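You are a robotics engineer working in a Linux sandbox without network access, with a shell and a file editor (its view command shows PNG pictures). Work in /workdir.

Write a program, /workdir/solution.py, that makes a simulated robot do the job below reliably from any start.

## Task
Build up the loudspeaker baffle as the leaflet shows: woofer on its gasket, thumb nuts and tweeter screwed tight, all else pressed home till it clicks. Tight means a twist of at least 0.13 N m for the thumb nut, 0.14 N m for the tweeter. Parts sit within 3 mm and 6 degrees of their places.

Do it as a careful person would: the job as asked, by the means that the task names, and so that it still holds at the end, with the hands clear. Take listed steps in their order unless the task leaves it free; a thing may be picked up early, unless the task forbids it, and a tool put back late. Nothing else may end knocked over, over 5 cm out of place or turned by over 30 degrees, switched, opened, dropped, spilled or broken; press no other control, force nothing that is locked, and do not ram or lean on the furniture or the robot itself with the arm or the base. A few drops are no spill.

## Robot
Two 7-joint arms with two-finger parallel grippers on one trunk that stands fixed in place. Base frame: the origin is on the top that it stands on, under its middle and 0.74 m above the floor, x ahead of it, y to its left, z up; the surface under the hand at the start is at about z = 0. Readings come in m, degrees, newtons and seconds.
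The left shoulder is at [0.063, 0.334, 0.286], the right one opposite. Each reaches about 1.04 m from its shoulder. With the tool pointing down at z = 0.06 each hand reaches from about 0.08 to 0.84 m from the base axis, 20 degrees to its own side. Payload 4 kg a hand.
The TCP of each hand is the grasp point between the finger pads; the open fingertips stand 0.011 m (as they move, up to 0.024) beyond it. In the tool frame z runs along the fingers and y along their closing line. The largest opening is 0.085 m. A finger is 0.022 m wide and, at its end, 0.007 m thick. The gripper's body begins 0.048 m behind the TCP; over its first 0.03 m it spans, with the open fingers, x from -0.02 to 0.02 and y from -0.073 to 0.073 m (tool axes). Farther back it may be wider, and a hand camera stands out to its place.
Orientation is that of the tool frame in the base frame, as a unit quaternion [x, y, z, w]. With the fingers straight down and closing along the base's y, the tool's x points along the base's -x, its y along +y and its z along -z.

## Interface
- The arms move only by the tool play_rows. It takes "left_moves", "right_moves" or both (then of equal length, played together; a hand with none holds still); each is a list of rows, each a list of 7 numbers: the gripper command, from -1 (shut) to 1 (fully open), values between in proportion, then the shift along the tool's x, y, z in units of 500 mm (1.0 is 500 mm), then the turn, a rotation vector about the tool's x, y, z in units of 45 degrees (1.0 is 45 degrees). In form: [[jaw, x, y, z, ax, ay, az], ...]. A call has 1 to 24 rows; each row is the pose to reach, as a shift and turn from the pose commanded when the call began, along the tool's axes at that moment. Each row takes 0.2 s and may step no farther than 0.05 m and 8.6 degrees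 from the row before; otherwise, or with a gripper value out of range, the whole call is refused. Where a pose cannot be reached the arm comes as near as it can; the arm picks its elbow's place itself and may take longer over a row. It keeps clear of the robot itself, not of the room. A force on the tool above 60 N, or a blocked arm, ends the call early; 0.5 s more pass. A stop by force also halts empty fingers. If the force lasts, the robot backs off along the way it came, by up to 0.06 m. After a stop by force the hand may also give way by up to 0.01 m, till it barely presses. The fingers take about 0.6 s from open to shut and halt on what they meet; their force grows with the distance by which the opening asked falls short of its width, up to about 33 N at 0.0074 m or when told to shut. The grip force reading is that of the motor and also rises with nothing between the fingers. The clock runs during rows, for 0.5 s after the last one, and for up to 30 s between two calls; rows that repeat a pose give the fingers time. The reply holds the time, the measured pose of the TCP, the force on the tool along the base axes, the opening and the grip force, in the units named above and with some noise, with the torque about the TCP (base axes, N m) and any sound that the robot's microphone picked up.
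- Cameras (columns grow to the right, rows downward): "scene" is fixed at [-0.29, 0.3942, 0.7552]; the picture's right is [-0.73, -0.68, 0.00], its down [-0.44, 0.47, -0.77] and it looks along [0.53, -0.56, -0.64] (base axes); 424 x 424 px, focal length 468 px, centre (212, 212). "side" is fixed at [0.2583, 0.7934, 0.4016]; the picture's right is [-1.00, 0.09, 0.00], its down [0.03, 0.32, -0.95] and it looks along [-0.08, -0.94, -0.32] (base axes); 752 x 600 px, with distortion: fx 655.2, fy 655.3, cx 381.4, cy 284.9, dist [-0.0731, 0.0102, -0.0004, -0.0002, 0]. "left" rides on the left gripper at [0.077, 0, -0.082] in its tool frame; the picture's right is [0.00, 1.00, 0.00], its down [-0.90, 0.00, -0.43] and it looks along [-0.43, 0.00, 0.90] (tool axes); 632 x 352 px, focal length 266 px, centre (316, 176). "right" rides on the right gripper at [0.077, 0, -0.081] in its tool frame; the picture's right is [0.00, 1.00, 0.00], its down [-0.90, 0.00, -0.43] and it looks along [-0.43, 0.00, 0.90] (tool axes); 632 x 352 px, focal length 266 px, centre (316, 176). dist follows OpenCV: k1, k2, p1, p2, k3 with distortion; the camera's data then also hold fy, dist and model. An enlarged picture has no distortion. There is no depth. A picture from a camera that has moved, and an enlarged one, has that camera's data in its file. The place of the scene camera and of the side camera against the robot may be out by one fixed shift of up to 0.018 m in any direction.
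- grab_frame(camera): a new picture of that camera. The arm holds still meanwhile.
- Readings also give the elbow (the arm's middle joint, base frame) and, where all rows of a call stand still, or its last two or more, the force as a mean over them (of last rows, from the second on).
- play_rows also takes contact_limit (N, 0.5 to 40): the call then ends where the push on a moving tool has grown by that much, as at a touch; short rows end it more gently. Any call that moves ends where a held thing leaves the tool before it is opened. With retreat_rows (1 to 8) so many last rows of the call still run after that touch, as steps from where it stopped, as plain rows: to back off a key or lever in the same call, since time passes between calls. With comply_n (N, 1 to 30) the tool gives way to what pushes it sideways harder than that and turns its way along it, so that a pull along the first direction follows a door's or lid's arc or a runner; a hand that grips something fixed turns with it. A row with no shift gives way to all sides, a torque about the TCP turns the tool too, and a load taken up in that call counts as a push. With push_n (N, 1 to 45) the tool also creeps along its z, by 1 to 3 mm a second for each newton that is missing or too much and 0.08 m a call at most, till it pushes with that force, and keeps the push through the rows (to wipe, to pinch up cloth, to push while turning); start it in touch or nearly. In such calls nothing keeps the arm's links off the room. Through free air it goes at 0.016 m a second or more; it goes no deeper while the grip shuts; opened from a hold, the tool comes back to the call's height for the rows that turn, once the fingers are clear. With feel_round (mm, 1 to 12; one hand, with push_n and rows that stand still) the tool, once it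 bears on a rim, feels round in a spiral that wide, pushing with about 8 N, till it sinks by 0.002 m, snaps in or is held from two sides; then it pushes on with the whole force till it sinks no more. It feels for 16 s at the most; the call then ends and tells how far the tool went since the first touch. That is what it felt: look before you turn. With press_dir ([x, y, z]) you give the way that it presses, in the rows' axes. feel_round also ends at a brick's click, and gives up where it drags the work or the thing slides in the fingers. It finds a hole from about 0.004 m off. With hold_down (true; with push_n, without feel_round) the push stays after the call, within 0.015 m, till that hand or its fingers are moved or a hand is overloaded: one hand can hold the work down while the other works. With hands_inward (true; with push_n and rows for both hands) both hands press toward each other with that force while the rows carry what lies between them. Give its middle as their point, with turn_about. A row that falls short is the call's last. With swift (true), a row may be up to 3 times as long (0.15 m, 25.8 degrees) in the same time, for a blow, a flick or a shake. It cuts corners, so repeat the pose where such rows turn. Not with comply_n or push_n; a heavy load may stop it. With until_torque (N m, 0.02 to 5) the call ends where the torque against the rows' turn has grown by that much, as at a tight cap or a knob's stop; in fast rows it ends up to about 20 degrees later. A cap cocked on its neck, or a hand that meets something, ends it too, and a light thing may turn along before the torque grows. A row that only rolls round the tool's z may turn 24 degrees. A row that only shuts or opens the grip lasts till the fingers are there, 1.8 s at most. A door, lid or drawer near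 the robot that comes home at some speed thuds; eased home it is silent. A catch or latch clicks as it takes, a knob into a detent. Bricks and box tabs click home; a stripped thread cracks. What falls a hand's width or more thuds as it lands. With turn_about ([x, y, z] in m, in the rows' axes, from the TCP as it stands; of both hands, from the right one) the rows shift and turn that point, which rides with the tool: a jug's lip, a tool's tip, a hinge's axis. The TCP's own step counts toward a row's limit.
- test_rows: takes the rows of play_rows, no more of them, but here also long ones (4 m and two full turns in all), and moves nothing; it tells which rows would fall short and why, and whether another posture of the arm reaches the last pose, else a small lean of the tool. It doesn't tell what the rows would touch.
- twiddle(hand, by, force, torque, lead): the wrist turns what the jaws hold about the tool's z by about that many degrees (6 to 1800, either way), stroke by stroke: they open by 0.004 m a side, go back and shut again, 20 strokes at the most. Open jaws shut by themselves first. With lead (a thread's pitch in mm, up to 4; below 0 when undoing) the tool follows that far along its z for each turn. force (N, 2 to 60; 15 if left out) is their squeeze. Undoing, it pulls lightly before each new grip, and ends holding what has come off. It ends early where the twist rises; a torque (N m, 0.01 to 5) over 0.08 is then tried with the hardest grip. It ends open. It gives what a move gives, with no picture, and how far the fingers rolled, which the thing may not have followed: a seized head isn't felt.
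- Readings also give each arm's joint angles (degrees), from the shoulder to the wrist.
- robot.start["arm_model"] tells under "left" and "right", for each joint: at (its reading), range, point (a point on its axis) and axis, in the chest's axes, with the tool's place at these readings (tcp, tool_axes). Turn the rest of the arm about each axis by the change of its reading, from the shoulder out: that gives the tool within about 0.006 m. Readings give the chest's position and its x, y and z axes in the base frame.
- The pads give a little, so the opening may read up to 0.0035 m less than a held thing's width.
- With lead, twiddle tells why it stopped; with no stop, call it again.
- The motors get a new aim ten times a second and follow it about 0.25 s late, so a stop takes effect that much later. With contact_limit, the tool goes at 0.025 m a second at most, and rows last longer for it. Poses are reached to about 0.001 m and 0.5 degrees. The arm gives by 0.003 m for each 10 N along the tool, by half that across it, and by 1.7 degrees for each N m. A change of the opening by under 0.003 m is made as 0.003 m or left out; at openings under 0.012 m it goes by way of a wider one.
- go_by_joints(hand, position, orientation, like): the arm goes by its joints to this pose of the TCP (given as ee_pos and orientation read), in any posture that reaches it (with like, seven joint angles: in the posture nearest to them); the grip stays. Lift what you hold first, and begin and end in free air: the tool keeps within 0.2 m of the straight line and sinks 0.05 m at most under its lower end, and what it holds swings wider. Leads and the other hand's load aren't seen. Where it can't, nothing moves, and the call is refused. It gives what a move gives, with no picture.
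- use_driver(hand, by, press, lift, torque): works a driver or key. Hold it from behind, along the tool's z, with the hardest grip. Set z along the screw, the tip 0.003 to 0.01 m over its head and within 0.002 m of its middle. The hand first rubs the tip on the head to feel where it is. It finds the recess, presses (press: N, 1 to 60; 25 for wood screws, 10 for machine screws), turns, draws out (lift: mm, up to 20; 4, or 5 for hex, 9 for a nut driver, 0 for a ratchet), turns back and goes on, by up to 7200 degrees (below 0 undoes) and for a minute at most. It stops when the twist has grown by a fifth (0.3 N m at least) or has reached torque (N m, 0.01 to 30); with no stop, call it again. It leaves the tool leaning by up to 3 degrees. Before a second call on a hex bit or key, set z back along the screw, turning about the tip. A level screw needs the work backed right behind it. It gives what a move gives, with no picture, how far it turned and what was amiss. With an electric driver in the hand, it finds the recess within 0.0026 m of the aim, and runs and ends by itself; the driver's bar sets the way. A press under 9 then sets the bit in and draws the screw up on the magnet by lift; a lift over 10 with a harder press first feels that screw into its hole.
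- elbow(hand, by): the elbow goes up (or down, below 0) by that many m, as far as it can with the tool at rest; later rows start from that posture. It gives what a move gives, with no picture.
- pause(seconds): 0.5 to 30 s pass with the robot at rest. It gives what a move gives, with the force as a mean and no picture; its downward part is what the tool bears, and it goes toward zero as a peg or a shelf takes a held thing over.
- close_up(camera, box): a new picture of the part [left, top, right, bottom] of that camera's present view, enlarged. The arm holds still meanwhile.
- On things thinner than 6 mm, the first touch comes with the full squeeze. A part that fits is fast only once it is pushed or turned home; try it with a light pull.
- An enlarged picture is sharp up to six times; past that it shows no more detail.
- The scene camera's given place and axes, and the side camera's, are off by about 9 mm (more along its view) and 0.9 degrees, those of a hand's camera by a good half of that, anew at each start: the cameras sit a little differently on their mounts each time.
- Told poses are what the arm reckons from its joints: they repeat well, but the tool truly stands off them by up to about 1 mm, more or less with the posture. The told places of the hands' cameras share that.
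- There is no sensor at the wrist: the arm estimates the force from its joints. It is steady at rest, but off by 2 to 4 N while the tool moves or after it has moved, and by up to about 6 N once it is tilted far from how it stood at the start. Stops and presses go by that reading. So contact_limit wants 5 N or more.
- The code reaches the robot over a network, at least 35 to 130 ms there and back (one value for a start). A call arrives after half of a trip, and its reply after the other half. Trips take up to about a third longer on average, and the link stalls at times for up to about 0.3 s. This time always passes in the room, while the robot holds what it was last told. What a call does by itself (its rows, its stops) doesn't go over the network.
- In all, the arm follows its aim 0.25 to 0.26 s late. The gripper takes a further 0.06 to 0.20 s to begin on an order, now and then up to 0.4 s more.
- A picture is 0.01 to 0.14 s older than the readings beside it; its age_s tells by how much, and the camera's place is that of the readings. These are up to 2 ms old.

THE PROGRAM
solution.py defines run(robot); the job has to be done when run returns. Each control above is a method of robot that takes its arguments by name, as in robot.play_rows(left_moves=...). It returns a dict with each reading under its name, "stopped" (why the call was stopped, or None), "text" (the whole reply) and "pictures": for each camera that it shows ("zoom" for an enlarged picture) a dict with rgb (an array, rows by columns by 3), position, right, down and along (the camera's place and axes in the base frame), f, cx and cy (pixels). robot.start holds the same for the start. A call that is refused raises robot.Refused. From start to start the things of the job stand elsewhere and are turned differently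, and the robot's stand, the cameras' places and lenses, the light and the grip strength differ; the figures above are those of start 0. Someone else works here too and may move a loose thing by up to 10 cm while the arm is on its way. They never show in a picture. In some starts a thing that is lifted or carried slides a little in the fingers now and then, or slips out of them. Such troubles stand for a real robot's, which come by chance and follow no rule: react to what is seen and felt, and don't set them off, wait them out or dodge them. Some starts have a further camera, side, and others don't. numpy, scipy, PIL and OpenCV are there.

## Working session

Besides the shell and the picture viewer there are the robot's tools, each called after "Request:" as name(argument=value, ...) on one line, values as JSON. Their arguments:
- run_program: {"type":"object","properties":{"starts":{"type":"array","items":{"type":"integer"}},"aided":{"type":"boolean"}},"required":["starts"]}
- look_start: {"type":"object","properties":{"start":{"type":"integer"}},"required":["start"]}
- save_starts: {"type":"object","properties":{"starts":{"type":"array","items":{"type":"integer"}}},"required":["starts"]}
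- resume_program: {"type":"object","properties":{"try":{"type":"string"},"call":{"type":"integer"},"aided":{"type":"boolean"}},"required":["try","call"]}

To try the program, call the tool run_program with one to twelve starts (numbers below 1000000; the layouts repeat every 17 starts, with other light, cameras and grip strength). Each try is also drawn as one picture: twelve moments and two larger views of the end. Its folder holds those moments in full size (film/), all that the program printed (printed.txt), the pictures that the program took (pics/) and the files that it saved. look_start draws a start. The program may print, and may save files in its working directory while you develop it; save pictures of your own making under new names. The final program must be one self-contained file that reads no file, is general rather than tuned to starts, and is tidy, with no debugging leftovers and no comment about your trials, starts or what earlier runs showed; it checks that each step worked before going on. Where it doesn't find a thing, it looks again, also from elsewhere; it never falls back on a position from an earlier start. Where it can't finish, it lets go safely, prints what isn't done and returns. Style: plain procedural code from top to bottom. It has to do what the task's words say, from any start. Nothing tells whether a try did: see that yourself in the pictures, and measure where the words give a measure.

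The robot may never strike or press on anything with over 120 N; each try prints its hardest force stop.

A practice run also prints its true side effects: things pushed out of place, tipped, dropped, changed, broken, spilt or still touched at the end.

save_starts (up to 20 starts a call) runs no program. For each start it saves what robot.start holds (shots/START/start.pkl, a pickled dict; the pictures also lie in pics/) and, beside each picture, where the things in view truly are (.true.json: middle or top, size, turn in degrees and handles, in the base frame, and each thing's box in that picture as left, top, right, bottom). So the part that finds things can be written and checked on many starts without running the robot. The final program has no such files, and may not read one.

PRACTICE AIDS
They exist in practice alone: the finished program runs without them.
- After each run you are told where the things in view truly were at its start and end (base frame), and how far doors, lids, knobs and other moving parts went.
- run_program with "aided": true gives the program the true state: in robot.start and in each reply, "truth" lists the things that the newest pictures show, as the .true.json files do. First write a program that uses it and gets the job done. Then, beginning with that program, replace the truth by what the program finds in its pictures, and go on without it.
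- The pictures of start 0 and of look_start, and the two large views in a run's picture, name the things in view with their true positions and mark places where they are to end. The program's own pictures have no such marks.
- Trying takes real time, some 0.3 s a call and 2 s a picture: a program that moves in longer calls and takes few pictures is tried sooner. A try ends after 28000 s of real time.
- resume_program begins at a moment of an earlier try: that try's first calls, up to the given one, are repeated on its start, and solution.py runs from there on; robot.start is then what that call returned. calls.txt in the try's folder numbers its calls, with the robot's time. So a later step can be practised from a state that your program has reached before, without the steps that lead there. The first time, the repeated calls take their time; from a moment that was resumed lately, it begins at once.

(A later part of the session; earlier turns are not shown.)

```bash
cd /workdir && cat src/50_move.py src/60_plan.py
```

```text
# ---------------------------------------------------------------- moving a hand

def require(condition, what):
    """Break off the present attempt unless the condition holds."""
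    if not condition:
        raise RuntimeError(what)


def command(job, control, **arguments):
    reply = getattr(job["robot"], control)(**arguments)
    if "left_ee_pos" in reply:
        job["reading"] = reply
        job["clicks"] += reply["text"].count("click")
    return reply


def tool_pose(job, hand):
    return pose(job["reading"][hand + "_ee_pos"], Rotation.from_quat(job["reading"][hand + "_orientation"]).as_matrix())


def opening(job, hand):
    return job["reading"][hand + "_gripper_width"]


def raised(T, height):
    return shift(0, 0, height) @ T


def rows_from(job, hand, tools):
    """The rows that lead from the pose last asked of the hand through these poses."""
    rows, turn = [], np.zeros(3)
    for T in tools:
        d = difference(job["aim"][hand], T)
        turn = min((d[3:], d[3:] - 2 * np.pi * unit(d[3:])), key=lambda v: np.linalg.norm(v - turn))
        rows.append([job["jaw"][hand], *(d[:3] / 0.5).tolist(), *(np.degrees(turn) / 45).tolist()])
    return {hand + "_moves": rows}


def play(job, hand, tools, **options):
    """Take the tool through these poses, one a row; the last reply.

    The joints move in small jumps, so the pose asked is a better base for the next rows than the pose read,
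    as long as the two agree.
    """
    for first in range(0, len(tools), 20):
        some = tools[first:first + 20]
        reply = command(job, "play_rows", **rows_from(job, hand, some), **options)
        error = difference(some[-1], tool_pose(job, hand))
        astray = reply["stopped"] or "push_n" in options or np.linalg.norm(error[:3]) > 1.3 * MM
        job["aim"][hand] = some[-1] @ nudge(error if astray else 0.3 * error)
        if reply["stopped"]:
            break
    return reply


def paced(tools, stride):
    """Rows along a finely stepped way, slower at its ends."""
    steps = np.array([apart(a, b) for a, b in zip(tools, tools[1:])])
    effort = np.concatenate([[0], np.cumsum(np.maximum(steps[:, 0] / stride, steps[:, 1] / 8) + 1e-9)])
    count = int(effort[-1]) + 2
    marks = np.interp(np.arange(1, count + 1), [0, 1, count - 1, count], [0, 0.5, count - 1.5, count - 1])
    places = np.interp(marks / (count - 1) * effort[-1], effort, np.arange(len(tools)))
    firsts = np.minimum(places.astype(int), len(tools) - 2)
    return [tools[k] @ nudge((p - k) * difference(tools[k], tools[k + 1])) for k, p in zip(firsts, places)]


def straight(job, hand, goal, stride=0.03, rest=0, **options):
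    """Move the tool along a straight line, and keep it there for some rows."""
    return play(job, hand, paced([job["aim"][hand], goal], stride) + [goal] * rest, **options)


def settle(job, hand, goal):
    """Bring the tool as exactly to a nearby pose as its joints allow."""
    for _ in range(3):
        require(not straight(job, hand, goal, rest=1)["stopped"], "the hand met something")
        if near(tool_pose(job, hand), goal, 0.8 * MM, 0.5):
            break


def near(A, B, distance, degrees):
    return np.all(np.less(apart(A, B), (distance, degrees)))


def set_jaws(job, hand, width):
    job["jaw"][hand] = float(np.clip(2 * width / WIDEST - 1, -1, 1))
    return play(job, hand, [job["aim"][hand]])


def reachable(job, hand, tools):
    """Whether the arm says that it can follow these poses from where it stands."""
    some = [tools[int(k)] for k in np.linspace(0, len(tools) - 1, min(len(tools), 24))]
    try:
        return "every row is in reach" in command(job, "test_rows", **rows_from(job, hand, some))["text"]
    except job["robot"].Refused:
        return False


def way_to(job, hand, start, goal, load=None, width=WIDEST):
    """Rows that lead clear of everything from start to goal, or None; load is (thing, its pose in the tool's frame)."""
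    balls = hand_balls(width)
    if load:
        balls = np.concatenate([balls, load_balls(KINDS[load[0]["name"]], load[1])])
    legs = route(hand, start, goal, obstacles(job, load and load[0]), balls)
    if legs is None:
        return None
    legs = [leg for leg in legs if not near(leg[0], leg[-1], 1 * MM, 0.5)]
    return [T for leg in legs for T in paced(leg, 0.035 if load else 0.045)] + [goal]


def travel(job, hand, goal, load=None):
    """Go to a pose in free air."""
    tools = way_to(job, hand, job["aim"][hand], goal, load, opening(job, hand))
    require(tools and reachable(job, hand, tools), "no way leads there")
    require(not play(job, hand, tools)["stopped"], "the hand was stopped on its way")
    if not near(tool_pose(job, hand), goal, 3 * MM, 2):
        settle(job, hand, goal)


def parking(hand):
    side = 1 if hand == "left" else -1
    return tools_at(hand, np.array([[0.36, 0.6 * side, 0.3, 0, 0, 0]]))[0]


def straighten(job, hand, goal):
    """Go by the joints to a high pose, so that the arm ends with its elbow up and its wrist unwound."""
    command(job, "go_by_joints", hand=hand, position=goal[:3, 3].tolist(),
            orientation=Rotation.from_matrix(goal[:3, :3]).as_quat().tolist(),
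            like=joint_angles(hand, goal[None])[0].tolist())
    job["aim"][hand] = tool_pose(job, hand)


def park(job, hand):
    """Take an empty hand out of the way."""
    if apart(tool_pose(job, hand), parking(hand))[0] > 0.02:
        travel(job, hand, parking(hand))


def other(hand):
    return "right" if hand == "left" else "left"


# ---------------------------------------------------------------- choosing how to take and bring a part

BACK = 45 * MM
STEEPEST = 61


def grip_on(place, lean, supports):
    """The tool's pose in a hold's frame that lays the pads on most of its face, or None.

    The fingertips stay over the supports, given as (the hold's frame, the height to stay over).
    """
    turn = spin(Y, 180 + lean)
    across, along = turn[[0, 2], 0], turn[[0, 2], 2]
    middle = place["face"].mean(0)
    tips = middle + np.mgrid[-24:24.1:0.5, -24:24.1:0.5].reshape(2, -1).T * MM
    for frame, level in supports:
        up = frame[2, [0, 2]]
        tips = tips[tips @ up - 11 * MM * abs(across @ up) + frame[2, 3] > level - 1e-6]
    offsets = place["face"] - tips[:, None]
    inside = np.minimum(11 * MM - np.abs(offsets @ across), 18 * MM - np.abs(offsets @ along + 18 * MM))
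    cover = np.clip(inside / (3 * MM), 0, 1).mean(1)
    if not len(tips) or cover.max() < 0.03:
        return None, 0
    best = np.argmax(cover - 2 * np.linalg.norm(tips - 8 * MM * along - middle, axis=1))
    return shift(tips[best, 0], 0, tips[best, 1]) @ turn @ shift(0, 0, -fingertip(place["width"])), cover[best]


def ease(hand, tools, width, bodies):
    """For each pose in which the fingers are to shut or open: its cost, the opening and the shift that leads away."""
    best = np.full(len(tools), np.inf), np.zeros(len(tools)), np.zeros((len(tools), 3))
    upward = np.tile(BACK * Z, (len(tools), 1))
    for extra, spare, away in ((0, 16, upward), (1, 8, upward), (2, 10, -BACK * tools[:, :3, 2])):
        gap = min(width + spare * MM, WIDEST)
        line_out = np.repeat(tools[None], 4, 0)
        line_out[:, :, :3, 3] += np.array([0.08, 0.35, 0.7, 1])[:, None, None] * away
        cost = extra + np.maximum(strain(hand, tools), strain(hand, line_out[-1]))
        some = np.flatnonzero(cost < best[0])
        if not len(some):
            continue
        room = clearance(bodies, line_out[:, some].reshape(-1, 4, 4), hand_balls(gap)).reshape(4, -1).min(0)
        room = np.minimum(room, clearance(bodies, line_out[-1, some], hand_balls(WIDEST)))
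        free = np.minimum(*(clearance(bodies, tools[some], hand_balls(w)) for w in (gap, width))) > -1.1 * MM
        cost[some] += np.where(free & (room > 0.5 * MM), 12 * np.exp(-np.maximum(room, 0) / (1.5 * MM)), np.inf)
        better = some[cost[some] < best[0][some]]
        best[0][better], best[1][better], best[2][better] = cost[better], gap, away[better]
    return best


def upright_ways(kind, poses, frame, lean):
    """Of the poses and their look-alike turns, those in which the leaning tool comes from above and closes level."""
    turned = np.array([T @ spin(Z, angle) for T in poses for angle in range(0, 360, kind["turn"])])
    tools = turned @ frame @ spin(Y, 180 + lean)
    good = (np.abs(tools[:, 2, 1]) < 0.08) & (-tools[:, 2, 2] > np.cos(np.radians(STEEPEST)))
    return turned[good], np.flatnonzero(good) // (360 // kind["turn"])


def transfers(job, thing, sources, targets, final, extras=None):
    """Ways to take the thing from one of the source poses to one of the target poses, the easiest first."""
    kind, bodies, plans = KINDS[thing["name"]], obstacles(job, thing), []
    for place in kind["holds"]:
        for lean in kind["leans"] if final else range(-180, 180, 15):
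            (starts, source), (ends, target) = (upright_ways(kind, p, place["frame"], lean) for p in (sources, targets))
            if not len(starts) or not len(ends):
                continue
            supports = [(starts[0] @ place["frame"], thing["ground"] + 1.2 * MM),
                        (ends[0] @ place["frame"], ends[0][2, 3] + kind["floor"] if final else 1.5 * MM)]
            grip, cover = grip_on(place, lean, supports)
            if grip is None:
                continue
            grip = place["frame"] @ grip
            tilts = np.degrees(np.arccos(np.clip([-(T @ grip)[2, 2] for T in (starts[0], ends[0])], -1, 1)))
            for hand in SHOULDERS:
                taking = ease(hand, starts @ grip, place["width"], bodies)
                if np.isinf(taking[0]).all():
                    continue
                leaving = ease(hand, ends @ grip, place["width"], bodies)
                rolls = [stances(hand, T @ grip)[:, 5] for T in (starts, ends)]
                cost = taking[0][:, None] + leaving[0] + 0.3 * np.abs(rolls[0][:, None] - rolls[1])
                cost += ((tilts / 40) ** 2).sum() - 2 * cover + (0 if extras is None else extras[target])
                for number in set(source):
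                    mine = np.where((source == number)[:, None], cost, np.inf)
                    for i, j in zip(*np.unravel_index(np.argsort(mine, None)[:12:4], cost.shape)):
                        if np.isfinite(mine[i, j]):
                            plans.append(dict(cost=cost[i, j], hand=hand, grip=grip, width=place["width"], final=final,
                                              source=number, start=starts[i], end=ends[j],
                                              taking=(taking[1][i], taking[2][i]), leaving=(leaving[1][j], leaving[2][j])))
    return sorted(plans, key=lambda plan: plan["cost"])


def free_spots(job, thing, count=5):
    """Places on the mat, near the thing, with room all round."""
    grid = apply(job["mat"], np.mgrid[-0.19:0.13:0.02, -0.31:0.32:0.02, 0:1].reshape(3, -1).T)
    radius = np.linalg.norm(np.ptp(skin(body(KINDS[thing["name"]])), axis=0)) / 2
    heights = np.array([pose(p) for p in grid])
    flat = [(solids, shift(0, 0, 0.5) @ T) for solids, T in obstacles(job, thing)]
    room = clearance(flat, shift(0, 0, 0.5) @ heights, np.array([[0, 0, 0.005, radius]]), 0.05)
    cost = np.where(room > 5 * MM, 0.1 * np.linalg.norm(grid - thing["pose"][:3, 3], axis=1) - room, np.inf)
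    spots = []
    while len(spots) < count and np.isfinite(cost.min()):
        spots.append(grid[cost.argmin()])
        cost[np.linalg.norm(grid - spots[-1], axis=1) < 0.07] = np.inf
    return spots


def detours(job, thing, goal):
    """Ways to lay the thing on a free spot so that it can be taken better from there."""
    kind, plans = KINDS[thing["name"]], []
    for rank, rest in enumerate(kind["rests"]):
        yaws = [0] if kind["turn"] < 90 and rest[2, 2] > 0.99 else range(0, 360, 30)
        stops = [pose(spot) @ spin(Z, yaw) @ resting(kind, rest) for spot in free_spots(job, thing) for yaw in yaws]
        onward = np.full(len(stops), 30.0 + 10 * rank)
        for plan in transfers(job, dict(thing, ground=0), stops, [goal], True) if stops else ():
            onward[plan["source"]] = min(onward[plan["source"]], plan["cost"])
        plans += transfers(job, thing, [thing["pose"]], stops, False, onward + 4) if stops else []
    return plans


def plans_for(job, thing, goal):
    """Ways to go on with the thing, straight to its goal or by way of a free spot, the easiest first."""
    plans = transfers(job, thing, [thing["pose"]], [goal], True)
    if not plans or plans[0]["cost"] > 7:
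        plans += detours(job, thing, goal)
    return sorted(plans, key=lambda plan: plan["cost"])
```

```bash
cd /workdir && cat src/70_look.py src/80_work.py src/95_debug.py src/99_test.py tools/build.py
```

```text
# ---------------------------------------------------------------- looking with the hands' cameras

MOUNT = pose((0.077, 0, -0.0817), axes((-0.4308, 0, 0.9025), Y))
OPEN_FINGERS = dict(solids=[], lines=[line((a[0], s * a[1], a[2]), (b[0], s * b[1], b[2])) for s in (-1, 1) for a, b in (
    ((-11, 42.9, -24), (-11, 42.9, 5)), ((-5, 42.9, 11), (6, 42.9, 11)), ((11, 49.6, -12), (11, 49.6, 5)),
    ((11, 44.5, -24), (11, 44.5, 3)), ((9.5, 44, 9.1), (9.5, 49.5, 9.1)), ((11, 44.5, -26.6), (11, 49.5, -26.6)))])


def picture(job, hand, frame=None):
    """A picture of the hand's camera, or of a part [left, top, right, bottom] of it."""
    if frame is None:
        shot = command(job, "grab_frame", camera=hand)["pictures"][hand]
    else:
        shot = command(job, "close_up", camera=hand, box=[int(v) for v in frame])["pictures"]["zoom"]
    tool = tool_pose(job, hand)
    return dict(pose=tool @ job["mount"][hand], f=shot["f"], centre=np.array([shot["cx"], shot["cy"]]) - 0.5,
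                rgb=np.asarray(shot["rgb"], np.float32), fields={}, screens=[(pads(opening(job, hand)), tool)])


def close_up(job, hand, points, margin):
    """A picture of the points and of a margin (m) round them."""
    shot = job["robot"].start["pictures"][hand]
    size = np.array(np.shape(shot["rgb"])[1::-1])
    camera = dict(pose=tool_pose(job, hand) @ job["mount"][hand], f=shot["f"], centre=np.array([shot["cx"], shot["cy"]]))
    pixels = project(camera, points)
    border = margin * shot["f"] / np.linalg.norm(points.mean(0) - camera["pose"][:3, 3])
    low, high = np.clip(pixels.min(0) - border, 0, size), np.clip(pixels.max(0) + border, 0, size)
    extent = size * max(((high - low) / size).max(), 0.25)
    corner = np.clip((low + high - extent) / 2, 0, size - extent)
    return picture(job, hand, [*corner, *(corner + extent)])


def grid(*spans):
    """All combinations of values from -reach to reach, for spans given as (reach, step)."""
    values = [np.arange(-round(reach / step), round(reach / step) + 1) * step for reach, step in spans]
    return np.stack(np.meshgrid(*values, indexing="ij"), -1).reshape(-1, len(spans))


def calibrate(job, hand):
    """Find how the camera truly sits on the hand, from where it sees the open fingers."""
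    job["mount"][hand] = MOUNT
    view = dict(picture(job, hand, (130, 190, 502, 352)), pose=MOUNT, screens=[])
    shifts = np.tile(np.eye(4), (21 * 21 * 31, 1, 1))
    shifts[:, :3, 3] = grid((12, 1.2), (12, 1.2), (18, 1.2)) * MM @ MOUNT[:3, :3].T
    scores = edge_scores(view, shifts, *visible_edges(view, OPEN_FINGERS, np.eye(4)), 1.6)
    fits = [refine(view, OPEN_FINGERS, shifts[k], MOUNT, [4 * MM] * 3 + [0.01] * 3) for k in np.argsort(-scores)[:12]]
    seen, share = max(fits, key=lambda fit: fit[1])
    job["mount"][hand] = inverse(seen) @ MOUNT
    return share > 0.7


def spins_freely(kind, T):
    """Whether the part looks the same however it is turned about the vertical."""
    return kind["turn"] < 90 and abs(T[2, 2]) > 0.99


def middle_of(kind, T):
    points = apply(T, skin(body(kind)))
    return (points.min(0) + points.max(0)) / 2


def in_front(job, thing):
    """What may hide the thing, as (solids, pose)."""
    return [(masses(KINDS[t["name"]]), t["pose"]) for t in job["things"] if t is not thing]


def search(view, kind, T, frame, reach, screens):
    """The pose at which the outline best follows the picture's edges, within reach along and about the frame's axes."""
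    points, directions = visible_edges(view, kind, T, screens, 8)
    if len(points) < 12:
        return T
    world = apply(T, points)
    pixel = np.median(np.linalg.norm(world - view["pose"][:3, 3], axis=1)) / view["f"]
    levers = np.array([1, 1, 1] + [np.percentile(np.linalg.norm(world - frame[:3, 3], axis=1), 80)] * 3)
    blur = np.clip((reach * levers).max() / pixel / 14, 1.0, 4.0)
    moves = grid(*zip(reach, np.maximum(1.5 * blur * pixel / levers, np.divide(reach, 12))))
    poses = np.tile(np.eye(4), (len(moves), 1, 1))
    poses[:, :3, :3], poses[:, :3, 3] = Rotation.from_rotvec(moves[:, 3:]).as_matrix(), moves[:, :3]
    poses = frame @ poses @ inverse(frame) @ T
    every = len(points) // 150 + 1
    return poses[edge_scores(view, poses, points[::every], directions[::every], blur).argmax()]


def match(view, kind, T, frame, likely, possible, screens=()):
    """Fit a part that is likely to be near T but may be farther off; its pose and the share of its edges seen."""
    close = refine(view, kind, T, frame, likely, screens)
    if close[1] > 0.8:
        return close
    found = search(view, kind, T, frame, np.array(possible), screens)
    far = refine(view, kind, found, found @ inverse(T) @ frame, np.maximum(likely, 0.3 * np.array(possible)), screens)
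    return far if far[1] > close[1] + 0.06 else close


def match_lying(view, kind, T, middle, reach, twist, screens):
    """Fit a part that rests within reach (m) and twist (degrees, about the middle) of T."""
    twist = 0 if spins_freely(kind, T) else np.radians(twist)
    return match(view, kind, T, pose(middle), [2 * MM, 2 * MM, 0.3 * MM, 0, 0, min(twist, 0.02)],
                 [reach, reach, 0, 0, 0, twist], screens)


def put(job, thing, T):
    """Note where a thing is; all that is fitted to it goes along."""
    for t in job["things"]:
        if t["host"] is thing:
            put(job, t, T @ inverse(thing["pose"]) @ t["pose"])
    thing["pose"] = T


def locate(job, hand, thing):
    """Measure where a loose thing lies, from close by; False if it is not where it was."""
    kind = KINDS[thing["name"]]
    view = close_up(job, hand, apply(thing["pose"], skin(body(kind))), 15 * MM)
    T, share = match_lying(view, kind, thing["pose"], middle_of(kind, thing["pose"]), 9 * MM, 15, in_front(job, thing))
    if share > 0.4:
        thing["pose"] = raised(T, thing["pose"][2, 3] - T[2, 3])
    return share > 0.4


def follow_baffle(job, hand):
    """The baffle is loose on the bench: see where it is now."""
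    baffle = named(job, "baffle")[0]
    T, share = match_lying(picture(job, hand), KINDS["baffle"], baffle["pose"], tool_pose(job, hand)[:3, 3],
                           8 * MM, 10, in_front(job, baffle))
    if share > 0.4:
        put(job, baffle, raised(T, -T[2, 3]))
    return share > 0.4


def named(job, name):
    return [t for t in job["things"] if t["name"] == name]


def sight(job, hand, thing, held, host, place):
    """Measure in one picture the part in the fingers and what is to take it; the part's pose in the tool's frame."""
    kind, tool, target = KINDS[thing["name"]], tool_pose(job, hand), host["pose"] @ place
    points = skin(body(kind))
    view = close_up(job, hand, np.concatenate([apply(tool @ held, points), apply(target, points)]), 25 * MM)
    pinch = tool @ shift(0, 0, fingertip(opening(job, hand)) - 8 * MM)
    thing["pose"], share = match(view, kind, tool @ held, pinch, [1 * MM, 0.5 * MM, 1 * MM, 0.005, 0.03, 0.005],
                                 [9 * MM, 0, 9 * MM, 0, 0.3, 0])
    require(share > 0.35, "the part is not seen in the fingers")
    seen, share = match(view, KINDS[host["name"]], host["pose"], pose(target[:3, 3]),
                        [1.5 * MM, 1.5 * MM, 0.3 * MM, 0, 0, 0.005], [7 * MM, 7 * MM, 0, 0, 0, 0.08], in_front(job, host))
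    require(share > 0.35, "its place is not seen")
    root = host["host"] or host
    put(job, root, seen @ inverse(host["pose"]) @ root["pose"])
    return inverse(tool) @ thing["pose"]


# ---------------------------------------------------------------- taking and fitting a part

def take(job, thing, plan):
    """Pick the thing up; its pose in the tool's frame."""
    hand, (gap, away) = plan["hand"], plan["taking"]
    thing["pose"] = plan["start"]
    job["jaw"][hand] = 1.0
    travel(job, hand, pose(away) @ thing["pose"] @ plan["grip"])
    require(locate(job, hand, thing), "the part is not where it was")
    goal = thing["pose"] @ plan["grip"]
    set_jaws(job, hand, gap)
    straight(job, hand, pose(0.8 * away) @ goal)
    require(not straight(job, hand, goal, contact_limit=7)["stopped"], "the fingers met something")
    set_jaws(job, hand, 0)
    require(-4.5 * MM < opening(job, hand) - plan["width"] < 2 * MM, "the fingers did not get the part")
    held = inverse(tool_pose(job, hand)) @ thing["pose"]
    held[1, 3] = inverse(plan["grip"])[1, 3]
    straight(job, hand, pose(away) @ goal, 0.02)
    return held


def let_go(job, hand, gap, away):
    set_jaws(job, hand, gap)
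    straight(job, hand, pose(away) @ job["aim"][hand], rest=1)


def push(job, hand, force, rows=4, **options):
    tool = job["aim"][hand]
    return play(job, hand, [tool] * rows, push_n=force, press_dir=(-tool[2, :3]).tolist(), **options)


def bring(job, thing, plan, held, host, place, how):
    hand, kind = plan["hand"], KINDS[thing["name"]]
    place = place @ spin(Z, heading((inverse(host["pose"] @ place) @ plan["end"])[:2, 0]))
    travel(job, hand, raised(plan["end"], kind["entry"] + 10 * MM) @ inverse(held), (thing, held))
    for k in range(3):
        before = host["pose"] @ place @ inverse(held)
        settle(job, hand, raised(before, kind["entry"] + 6 * MM))
        held = sight(job, hand, thing, held, host, place)
        goal = host["pose"] @ place @ inverse(held)
        if near(before, goal, 1.5 * MM, 1.5):
            break
    settle(job, hand, raised(goal, kind["entry"] + 2 * MM))

    def left():
        d = (tool_pose(job, hand)[:3, 3] - goal[:3, 3]) / MM
        note("LEFT", thing["name"], d.round(1))
        return d[2]
    left()
    straight(job, hand, raised(goal, -1 * MM), contact_limit=6)
    if left() > kind["entry"] / MM - 2:
        push(job, hand, 10, feel_round=3)
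        left()
    if how == "press":
        for force in (8, 15, 22, 30, 40):
            clicks = job["clicks"]
            push(job, hand, force, 8)
            left()
            if job["clicks"] > clicks:
                break
        close_up(job, hand, apply(host["pose"] @ place, skin(body(kind))), 20 * MM)
    if how == "screw":
        for k in range(6):
            reply = command(job, "twiddle", hand=hand, by=1800, force=15, torque=0.2, lead=0.8 if thing["name"] == "nut" else 3.0)
            job["aim"][hand] = tool_pose(job, hand)
            left()
            if "twist" in reply["text"]:
                break
    let_go(job, hand, *plan["leaving"])
    thing.update(pose=host["pose"] @ place, host=host)
    follow_baffle(job, hand)
    view = close_up(job, hand, apply(thing["pose"], skin(body(kind))), 15 * MM)
    refine(view, kind, thing["pose"], thing["pose"], [0.5 * MM, 0.5 * MM, 3 * MM, 0, 0, 0], in_front(job, thing))


def lay_down(job, thing, plan, held):
    hand = plan["hand"]
    goal = plan["end"] @ inverse(held)
    travel(job, hand, pose(plan["leaving"][1]) @ goal, (thing, held))
    straight(job, hand, raised(goal, 8 * MM))
    straight(job, hand, raised(goal, -0.5 * MM), contact_limit=5)
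    let_go(job, hand, *plan["leaving"])
    thing.update(pose=plan["end"], ground=0)


def do_step(job, name, host, place, how):
    host = next(t for t in job["things"] if t["name"] == host)
    for attempt in range(3):
        loose = [t for t in job["things"] if t["name"] == name and not t["host"]]
        options = [(plan, t) for t in loose for plan in plans_for(job, t, host["pose"] @ place)[:1]]
        require(options, "no way to take it")
        plan, thing = min(options, key=lambda o: o[0]["cost"])
        note("PLAN", name, plan["hand"], plan["final"], round(plan["cost"], 1))
        park(job, other(plan["hand"]))
        held = take(job, thing, plan)
        if plan["final"]:
            return bring(job, thing, plan, held, host, place, how)
        lay_down(job, thing, plan, held)


# ================= development only
import pickle, time, base64, zlib, traceback
DBG = dict(calls=0, n=0, log=None, views=[])
def note(*a):
    if DBG["log"] is None: DBG["log"] = open("log.txt", "w")
    print(*a, file=DBG["log"], flush=True)
_command = command
def command(job, control, **k):
    DBG["calls"] += 1
    try: r = _command(job, control, **k)
    except job["robot"].Refused as e:
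        note(DBG["calls"], control, "REFUSED", str(e)[:300]); raise
    if "truth" in r: DBG["truth"] = r["truth"]
    hand = k.get("hand") or k.get("camera") or ("left" if "left_moves" in k else "right")
    opts = {a: (np.round(b, 2).tolist() if a == "press_dir" else b) for a, b in k.items() if not a.endswith("_moves") and a not in ("hand", "camera", "position", "orientation", "like")}
    extra = [l for l in r["text"].split("\n") if not l.startswith(("left_", "right_", "time_s", "chest", "left joints", "right joints", "truth"))]
    s = ""
    if "time_s" in r and hand + "_ee_pos" in r:
        s = "t=%.1f p=%s F=%s w=%.1f" % (r["time_s"], (np.array(r[hand + "_ee_pos"]) * 1000).round(1).tolist(), r[hand + "_force"], r[hand + "_gripper_width"] * 1000)
        if len(k.get(hand + "_moves", [])) > 8 or control != "play_rows": s += " j=%s" % np.round(r[hand + "_joint angles"]).astype(int).tolist()
    note(DBG["calls"], control.replace("play_rows", "rows"), hand[0], len(k.get(hand + "_moves", [])) or "", opts or "", s, " | ".join(extra)[:600] if control not in ("close_up", "grab_frame") else "")
    return r
_picture = picture
def picture(job, hand, frame=None):
    v = _picture(job, hand, frame); v["call"] = DBG["calls"]; v["drawn"] = v["rgb"].astype(np.uint8)[..., ::-1].copy()
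    DBG["views"].append(dict({k: x for k, x in v.items() if k not in ("rgb", "fields", "drawn")}, hand=hand, tool=tool_pose(job, hand), things=[dict(t, host=t["host"] and t["host"]["name"]) for t in job["things"]], truth=DBG.get("truth")))
    return v
_refine = refine
def refine(view, shape, T, frame, freedom, screens=(), *a):
    out, share = _refine(view, shape, T, frame, freedom, screens, *a)
    name = next((n for n, k in KINDS.items() if k is shape), None)
    if name and "drawn" in view and not DBG.get("quiet"):
        d = difference(frame, out @ inverse(T) @ frame)
        note("   fit", name, "%.2f" % share, "moved", (d[:3] * 1000).round(1).tolist(), np.degrees(d[3:]).round(1).tolist(), "at", (out[:3, 3] * 1000).round(1).tolist())
        p, _ = visible_edges(view, shape, out, screens)
        for u in project(view, apply(out, p)): cv2.circle(view["drawn"], tuple(np.rint(u * 8).astype(int).tolist()), 6, (0, 255, 0) if share > 0.4 else (0, 0, 255), -1, cv2.LINE_AA, 3)
        cv2.imwrite("v%04d.jpg" % view["call"], view["drawn"])
    return out, share
def checkpoint(job, k):
    state = {a: b for a, b in job.items() if a not in ("robot", "reading")}
    DBG.setdefault("states", {})[k] = (DBG["calls"], pickle.dumps(state))
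    pickle.dump((DBG["states"], DBG["views"]), open("state.pkl", "wb"))
NAMES={'loudspeaker baffle':'baffle','woofer gasket':'gasket','woofer':'woofer','thumb nut':'nut','tweeter':'tweeter','crossover board':'board','treble capacitor':'treble capacitor','bass capacitor':'bass capacitor','ceramic resistor':'resistor','large coil':'large coil','small coil':'small coil','port tube':'tube'}
MATS={0:(.372,-.09),1:(.372,-.09),2:(.372,-.29),3:(.322,-.04),4:(.422,-.29),5:(.372,-.29),8:(.372,-.19),16:(.372,-.04)}
def from_truth(t):
    name=NAMES.get(t['name'])
    if not name: return None
    k=KINDS[name];c=t['centre']
    R_=np.eye(4) if t['tilt']<10 else spin(Y,92.7) if name=='tube' else spin(X,90)
    z=t['foot_top_z'][0] if name=='gasket' else 0
    return dict(name=name,pose=shift(c[0],c[1],z)@spin(Z,t['yaw'])@resting(k,R_),ground=0,host=None)

def run(robot):
    job = dict(robot=robot, reading=robot.start, jaw=dict(left=1.0, right=1.0), mount={}, clicks=0)
    job["aim"] = {h: tool_pose(job, h) for h in SHOULDERS}
    first = 0
    if RESUME:
        first, DBG["calls"], state = pickle.loads(base64.b64decode(RESUME)); job.update(pickle.loads(state))
    else:
        things = [x for x in map(from_truth, robot.start["truth"]) if x]
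        g = [t for t in things if t["name"] == "gasket"][0]; b = [t for t in things if t["name"] == "baffle"][0]["pose"][:3, 3]
        things.append(dict(name="stand", pose=shift(0, 0, -g["pose"][2, 3]) @ g["pose"] @ spin(Z, 45), ground=0, host=None))
        o = np.array([.372, -.09, 0]); job.update(things=things, mat=pose(o + np.round((b - o) / .05) * .05))
        for hand in ("right", "left"):
            straighten(job, hand, parking(hand))
            note("cal", calibrate(job, hand), difference(MOUNT, job["mount"][hand]).round(4))
    for k, step in enumerate(STEPS):
        if k < first or (ONLY and k not in ONLY): continue
        checkpoint(job, k); note("=== STEP", k, step[0])
        try: do_step(job, *step)
        except (RuntimeError, robot.Refused) as e:
            note("FAILED", e); print("failed", k, e)
            if STOP: break
            for hand in ("left", "right"):
                set_jaws(job, hand, opening(job, hand) + 0.008); straight(job, hand, raised(tool_pose(job, hand), 0.06))
    checkpoint(job, 99)
import sys,base64,pickle,glob,argparse
ap=argparse.ArgumentParser();ap.add_argument('--layout',type=int);ap.add_argument('--resume',nargs=2);ap.add_argument('--only',default='');ap.add_argument('--stop',action='store_true');ap.add_argument('--final',action='store_true');ap.add_argument('--test',default='99_test')
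a=ap.parse_args()
core=''.join(open(f).read() for f in sorted(glob.glob('/workdir/src/*.py')) if f.split('/')[-1]<'95')
if a.final: out=core.rstrip()+'\n'
else:
    lay='None';res='None'
    if a.layout is not None:
        exec(core);exec(open('/workdir/tools/truthjob.py').read());lay=repr(base64.b64encode(pickle.dumps(layout(a.layout))))
    if a.resume:
        st=pickle.load(open(f'/workdir/runs/{a.resume[0]}/state.pkl','rb'))[0][int(a.resume[1])]
        res=repr(base64.b64encode(pickle.dumps((int(a.resume[1]),*st))));print('resume at call',st[0])
    out=core+open('/workdir/src/95_debug.py').read()+f'\nLAYOUT={lay}\nRESUME={res}\nONLY=[{a.only}]\nSTOP={a.stop}\n'+open(f'/workdir/src/{a.test}.py').read()
open('/workdir/solution.py','w').write(out);compile(out,'s','exec')
```

```bash
cd /workdir && cat tools/off.py tools/plantest.py tools/truthjob.py tools/lg.py tools/sheet.py; ls runs runs/009_start0 shots/0 shots/0/pics; nproc; free -g
```

```text
import pickle,glob,json,sys
np_opts=dict(precision=4,suppress=True,linewidth=200)
for f in ('10_geometry','20_parts','30_edges'): exec(open(f'/workdir/src/{f}.py').read())
np.set_printoptions(**np_opts)
def box(x0,x1,y0,y1,z0,z1): return ('box',np.array([x0+x1,y0+y1,z0+z1])*MM/2,np.array([x1-x0,y1-y0,z1-z0])*MM/2)
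def drum(r,z0,z1,x=0,y=0): return ('drum',np.array([x,y,(z0+z1)/2])*MM,np.array([r,r,(z1-z0)/2])*MM)
def ring(r,z,x=0,y=0): return (np.array([x,y,z])*MM,r*MM)
def mkview(pic,corr=np.eye(4)):
    Rm=Rotation.from_matrix(np.column_stack([pic['right'],pic['down'],pic['along']])).as_matrix()
    P=pose(pic['position'],Rm)
    return dict(told=P,pose=P@corr,f=pic['f'],centre=np.array([pic['cx'],pic['cy']])-0.5,rgb=pic['rgb'].astype(np.float32),fields={},screens=[])
def loadpic(path):
    d=json.load(open(path[:-4]+'.json'));d['rgb']=cv2.imread(path)[...,::-1];return d
def ortho(v,T,x0,x1,y0,y1,z,res):
    xs=np.arange(x0,x1,res);ys=np.arange(y1,y0,-res)
    G=np.stack(np.broadcast_arrays(xs[None],ys[:,None],z),-1)*MM
    return cv2.remap(v['rgb'],project(v,apply(T,G)).astype(np.float32),None,cv2.INTER_CUBIC).clip(0,255).astype(np.uint8)
def draw(v,shape,T,scale=1,screens=(),im=None,col=(0,255,0)):
    if im is None: im=cv2.resize(v['rgb'].astype(np.uint8),None,fx=scale,fy=scale,interpolation=cv2.INTER_CUBIC)
    p,d=visible_edges(v,shape,T,screens)
    for u in project(v,apply(T,p)): cv2.circle(im,tuple(np.rint(((u+.5)*scale-.5)*8).astype(int)),6,col,-1,cv2.LINE_AA,3)
    return im
def save(name,ims,cols=1):
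    h=max(i.shape[0] for i in ims);w=max(i.shape[1] for i in ims)
    W=np.zeros((h*((len(ims)+cols-1)//cols),w*cols,3),np.uint8)
    for k,i in enumerate(ims): W[(k//cols)*h:(k//cols)*h+i.shape[0],(k%cols)*w:(k%cols)*w+i.shape[1]]=i
    cv2.imwrite('/workdir/pics/'+name,W[...,::-1])
from scipy.optimize import least_squares
def bundle(items,x0,sig,reaches=(12,8,5,3,2,2),verbose=True):
    """items(x)-> list of (view, shape, T); topology must not depend on x strongly"""
    x=np.array(x0,float);sig=np.array(sig,float)
    for reach in reaches:
        obs=[]
        base=items(x)
        for v,sh,T in base:
            p,d=visible_edges(v,sh,T)
            if len(p)<3: obs.append(None);continue
            px,n=pixels_and_normals(v,T,p,d)
            o,c=nearest_edges(v,px,n,reach); obs.append((p,px,n,o,c))
        from scipy.spatial import cKDTree
        J=[]
        for k in range(len(x)):
            e=np.zeros(len(x));e[k]=sig[k]*0.002;col=[]
            for (v,sh,T),(v0,sh0,T0),ob in zip(items(x+e),base,obs):
                if ob is None: continue
                p,px,n,o,c=ob
                eye=v0['pose'][:3,3];step=5*np.linalg.norm(T0[:3,3]-eye)/v0['f']
                q,_=outline(sh,apply(inverse(T0),eye),step)
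                dist,i=cKDTree(q).query(p);q=np.where(dist[:,None]<1e-4,q[i],p)
                col.append(((project(v,apply(T,q))-px)*n).sum(1)/0.002)
            J.append(np.concatenate(col))
        J=np.array(J).T;o=np.concatenate([ob[3] for ob in obs if ob]);c=np.concatenate([ob[4] for ob in obs if ob])
        st=np.zeros(len(x));tot=(x-x0)/sig
        for _ in range(6):
            w=c/(1+((o-J@st)/(0.3*reach))**2)**2/4
            H=J.T*w@J+np.eye(len(x));st=np.linalg.solve(H,J.T*w@o-tot)
        x=x+st*sig
    r=o-J@st;k=0
    if verbose:
        s=[]
        for ob in obs:
            if ob is None: continue
            n=len(ob[3]);rr=r[k:k+n];cc=c[k:k+n];k+=n;s.append('%d:%.2f/%.2f'%(n,np.mean((abs(rr)<1)&(cc>.4)),np.median(abs(rr[cc>.4]))))
        print(' '.join(s))
    return x,np.sqrt(np.diag(np.linalg.inv(H)))*sig
def L(a,b): return (np.array(a)*MM,np.array(b)*MM)
MOUNT=pose([.077,0,-.0817],Rotation.from_matrix(np.array([[0,1,0],[-0.9025,0,-0.4308],[-0.4308,0,0.9025]]).T).as_matrix())
def baffle0(top=18): return dict(solids=[],lines=[L(a,b) for a,b in (((-160,-90,top),(160,-90,top)),((-160,90,top),(160,90,top)),((-160,-90,top),(-160,90,top)),((160,-90,top),(160,90,top)))],rings=[ring(44.6,top,-80),ring(19.2,top,30),ring(15.1,top,30,64),ring(15.1,top,30,-64)])
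import sys,time
for f in ('10_geometry','20_parts','30_edges','40_room','50_move','60_plan'): exec(open(f'/workdir/src/{f}.py').read())
exec(open('/workdir/tools/truthjob.py').read())
def tilt(T): return int(round(np.degrees(np.arccos(np.clip(-T[2,2],-1,1)))))
for s in map(int,sys.argv[1:]):
    job=layout(s);out=[];t0=time.time()
    for name,host,place,how in STEPS:
        c=[t for t in job['things'] if t['name']==name and not t['host']]
        if not c: out.append(name+':-');continue
        th=c[0];goal=[t for t in job['things'] if t['name']==host][0]['pose']@place;d=name[:6]+':'
        for k in range(3):
            P=plans_for(job,th,goal)
            if not P: d+='NONE(%.2f,%.2f)'%tuple(th['pose'][:2,3]);break
            p=P[0];d+='%s%d/%d(%.0f)'%(p['hand'][0].upper(),tilt(p['start']@p['grip']),tilt(p['end']@p['grip']),p['cost'])
            a=pose(p['taking'][1])@p['start']@p['grip'];b=raised(p['end'],.03)@p['grip']
            if way_to(job,p['hand'],a,b,(th,inverse(p['grip'])),p['width']) is None: d+='!noway'
            th['pose']=p['end']
            if p['final']: break
            d+='>'
        th['pose']=goal;th['host']=1;out.append(d)
    print(s,'%.0fs'%(time.time()-t0),' '.join(out),flush=True)
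import json,glob,pickle
NAMES={'loudspeaker baffle':'baffle','woofer gasket':'gasket','woofer':'woofer','thumb nut':'nut','tweeter':'tweeter','crossover board':'board','treble capacitor':'treble capacitor','bass capacitor':'bass capacitor','ceramic resistor':'resistor','large coil':'large coil','small coil':'small coil','port tube':'tube'}
MATS={0:(.372,-.09),1:(.372,-.09),2:(.372,-.29),3:(.322,-.04),4:(.422,-.29),5:(.372,-.29),8:(.372,-.19),16:(.372,-.04)}
def from_truth(t):
    name=NAMES.get(t['name'])
    if not name: return None
    k=KINDS[name];c=t['centre']
    R_=np.eye(4) if t['tilt']<10 else spin(Y,92.7) if name=='tube' else spin(X,90)
    z=t['foot_top_z'][0] if name=='gasket' else 0
    return dict(name=name,pose=shift(c[0],c[1],z)@spin(Z,t['yaw'])@resting(k,R_),ground=0,host=None)
def layout(s):
    th={}
    for f in glob.glob(f'/workdir/shots/{s}/pics/*.true.json'):
        for t in json.load(open(f))['things']: th[(t['name'],tuple(t['centre']))]=t
    things=[x for x in map(from_truth,th.values()) if x]
    g=[t for t in things if t['name']=='gasket'][0]
    things.append(dict(name='stand',pose=shift(0,0,-g['pose'][2,3])@g['pose']@spin(Z,45),ground=0,host=None))
    return dict(things=things,mat=shift(*MATS.get(s,(.372,-.09)),0))
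import sys,re,glob
run=sys.argv[1];steps=[int(x) for x in sys.argv[2].split(',')] if len(sys.argv)>2 and sys.argv[2]!='all' else None;thr=float(sys.argv[3]) if len(sys.argv)>3 else 0.55
cur=-1;out=[]
for l in open(glob.glob(f'/workdir/runs/{run}*/log.txt')[0]):
    l=l.rstrip()
    if l.startswith('=== STEP'): cur=int(l.split()[2]);out.append('\n'+l[4:]+':') if steps is None or cur in steps else 0;continue
    if steps is not None and cur not in steps: continue
    m=re.match(r'\s+fit (.*?) (\d\.\d\d) moved',l)
    if m:
        if float(m[2])<thr: out.append('fit %s %s;'%(m[1][:6],m[2]))
        continue
    if l.startswith('LEFT'): out.append('→'+re.sub(r'\s+',' ',l[l.index('['):]).replace('[ ','[')+';');continue
    if re.match(r'\d+ (close_up|grab_frame)',l) or 'every row is in reach' in l: continue
    m=re.match(r"(\d+) (\w+) (\w) (\d*) (\{.*\})? ?t=[\d.]+ p=(\[.*?\]) F=(\[.*?\]) w=([\d.]+)( j=\[.*?\])? ?(.*)",l)
    if m:
        tail=m[10];o=m[5] or ''
        if not tail and (not o or o=="{'contact_limit': 7}") and m[2]=='rows': continue
        tail=re.sub(r'stopped in row .* hand\): the force on the tool changed by as much as was asked.*got','CONTACT',tail)
        tail=tail.replace('the left tool ','').replace('the right tool ','').replace('went since the first touch','went').replace('; the commanded pose is now the measured','').replace('the twist at the wrist rose to the torque asked for','TIGHT')
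        tail=re.sub(r'stopped in row \d+ \(\w+ hand\): ','',tail)
        o=re.sub(r"'press_dir': \[.*?\]|[{}']|by.*lead",'',o).replace('contact_limit: ','cl').replace('push_n: ','P').replace('feel_round: ','feel').replace(', ','')
        out.append('%s%s %s%s %s;'%(m[1],m[3],'' if m[2]=='rows' else m[2],o,tail[:200]))
    else: out.append(l[:260]+';')
print(' '.join(out))
import sys,glob
from PIL import Image,ImageDraw
out=sys.argv[1];cols=int(sys.argv[2]);rot=int(sys.argv[3]);fs=sys.argv[4:]
ims=[Image.open(f).convert('RGB').rotate(rot) for f in fs]
w=max(i.width for i in ims);h=max(i.height for i in ims)
W=Image.new('RGB',(w*cols,h*((len(ims)+cols-1)//cols)))
for k,(i,f) in enumerate(zip(ims,fs)):
    ImageDraw.Draw(i).text((3,3),f.split('/')[-1],fill=(255,255,0))
    W.paste(i,((k%cols)*w,(k//cols)*h))
W.save(out)
runs:
002_start0
003_start0
004_start0
004_start2
004_start3
004_start4
005_start0
006_start0
007_start0
008_start1
009_start0
009_start3

runs/009_start0:
calls.txt
film
film.png
log.txt
pics
printed.txt
solution.py
state.pkl
v0007.jpg
v0018.jpg
v0023.jpg
v0024.jpg
v0031.jpg
v0040.jpg
v0042.jpg
v0047.jpg
v0048.jpg
v0051.jpg
v0064.jpg
v0074.jpg
v0076.jpg
v0082.jpg
v0083.jpg
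v0089.jpg
v0100.jpg
v0111.jpg
v0112.jpg
v0115.jpg
v0125.jpg
v0137.jpg
v0138.jpg
v0143.jpg
v0152.jpg
v0154.jpg
v0166.jpg
v0167.jpg
v0171.jpg
v0181.jpg
v0183.jpg
v0195.jpg
v0196.jpg
v0200.jpg
v0209.jpg
v0221.jpg
v0222.jpg
v0225.jpg
v0234.jpg
v0236.jpg
v0247.jpg
v0248.jpg
v0254.jpg
v0264.jpg
v0266.jpg
v0278.jpg
v0279.jpg
v0283.jpg

shots/0:
pics
start.pkl

shots/0/pics:
000_left.json
000_left.png
000_left.true.json
000_right.json
000_right.png
000_right.true.json
000_scene.json
000_scene.png
000_scene.true.json
000_side.json
000_side.png
000_side.true.json
2
               total        used        free      shared  buff/cache   available
Mem:               3           0           3           0           0           3
Swap:              0           0           0
```

View /workdir/start0/pics/000_side.png

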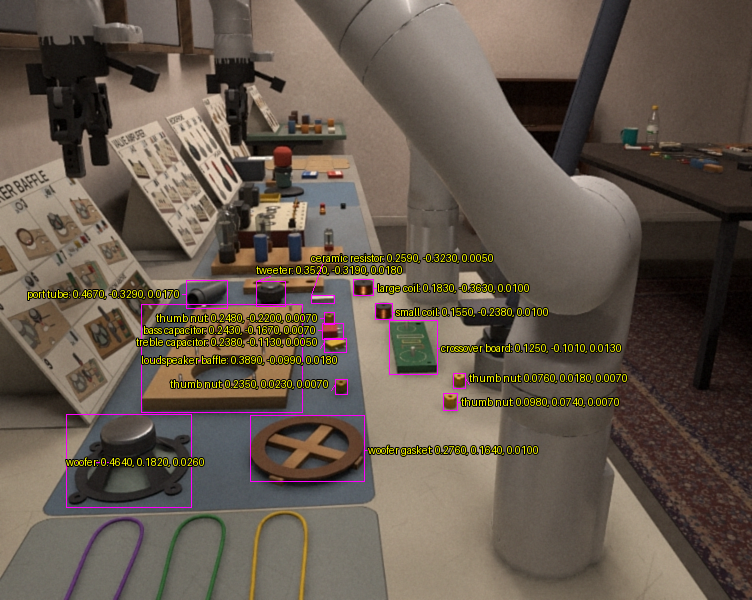

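View /workdir/start0/pics/000_scene.png

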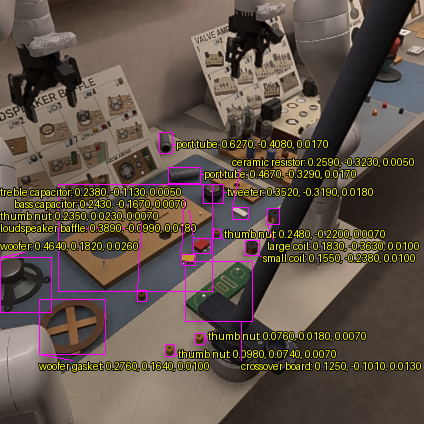

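```bash
cd /workdir && for s in 0 1 2 3 4 5 6 7 8 9 10 11 12 13 14 15 16; do python - <<EOF
import json,os
f='shots/$s/pics/000_side.json'
if os.path.exists(f):
    d=json.load(open(f));print($s,d['position'],d['along'],d['f'],d.get('dist'))
EOF
done; python tools/sheet.py pics/side3.png 2 0 shots/1/pics/000_side.png shots/3/pics/000_side.png shots/8/pics/000_side.png shots/0/pics/000_side.png
```

```text
0 [0.2583, 0.7934, 0.4016] [-0.0842, -0.9425, -0.3235] 655.2 [-0.0731, 0.0102, -0.0004, -0.0002, 0]
1 [0.0438, -0.9958, 0.3657] [0.2835, 0.9176, -0.2788] 567.0 [-0.0731, 0.0102, -0.0004, -0.0002, 0]
2 [0.3232, 0.5752, 0.4847] [0.0314, -0.9093, -0.415] 777.1 [-0.0731, 0.0102, -0.0004, -0.0002, 0]
3 [-0.3617, -1.1046, 0.5512] [0.5062, 0.7908, -0.3442] 777.1 [-0.0731, 0.0102, -0.0004, -0.0002, 0]
4 [0.539, -1.1822, 0.3274] [-0.3023, 0.9203, -0.2482] 717.4 [-0.0731, 0.0102, -0.0004, -0.0002, 0]
5 [-0.1646, 0.3995, 0.5269] [0.502, -0.715, -0.4865] 654.7 [-0.0731, 0.0102, -0.0004, -0.0002, 0]
6 [-0.1015, -0.9085, 0.4666] [0.4241, 0.8178, -0.3891] 582.6 [-0.0731, 0.0102, -0.0004, -0.0002, 0]
7 [0.1333, 0.6647, 0.4514] [0.1655, -0.8868, -0.4315] 685.2 [-0.0731, 0.0102, -0.0004, -0.0002, 0]
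8 [-0.0203, -1.0507, 0.4925] [0.3157, 0.8616, -0.3975] 596.5 [-0.0731, 0.0102, -0.0004, -0.0002, 0]
9 [-0.3388, 0.4932, 0.4689] [0.636, -0.6797, -0.3655] 777.1 [-0.0731, 0.0102, -0.0004, -0.0002, 0]
10 [-0.2727, -0.8411, 0.4685] [0.5478, 0.759, -0.352] 603.1 [-0.0731, 0.0102, -0.0004, -0.0002, 0]
11 [0.3414, 0.7628, 0.4057] [-0.0233, -0.9415, -0.3363] 777.1 [-0.0731, 0.0102, -0.0004, -0.0002, 0]
12 [-0.0332, -0.9197, 0.5638] [0.4084, 0.7904, -0.4566] 618.1 [-0.0731, 0.0102, -0.0004, -0.0002, 0]
13 [0.092, -0.9368, 0.536] [0.2487, 0.8482, -0.4677] 602.1 [-0.0731, 0.0102, -0.0004, -0.0002, 0]
14 [0.3195, 0.7928, 0.371] [0.036, -0.9575, -0.2862] 777.1 [-0.0731, 0.0102, -0.0004, -0.0002, 0]
15 [0.0676, 0.7355, 0.3626] [0.1741, -0.9363, -0.3049] 653.0 [-0.0731, 0.0102, -0.0004, -0.0002, 0]
16 [-0.0774, -0.0494, 1.3778] [0.308, -0.0129, -0.9513] 777.1 [-0.0731, 0.0102, -0.0004, -0.0002, 0]
```

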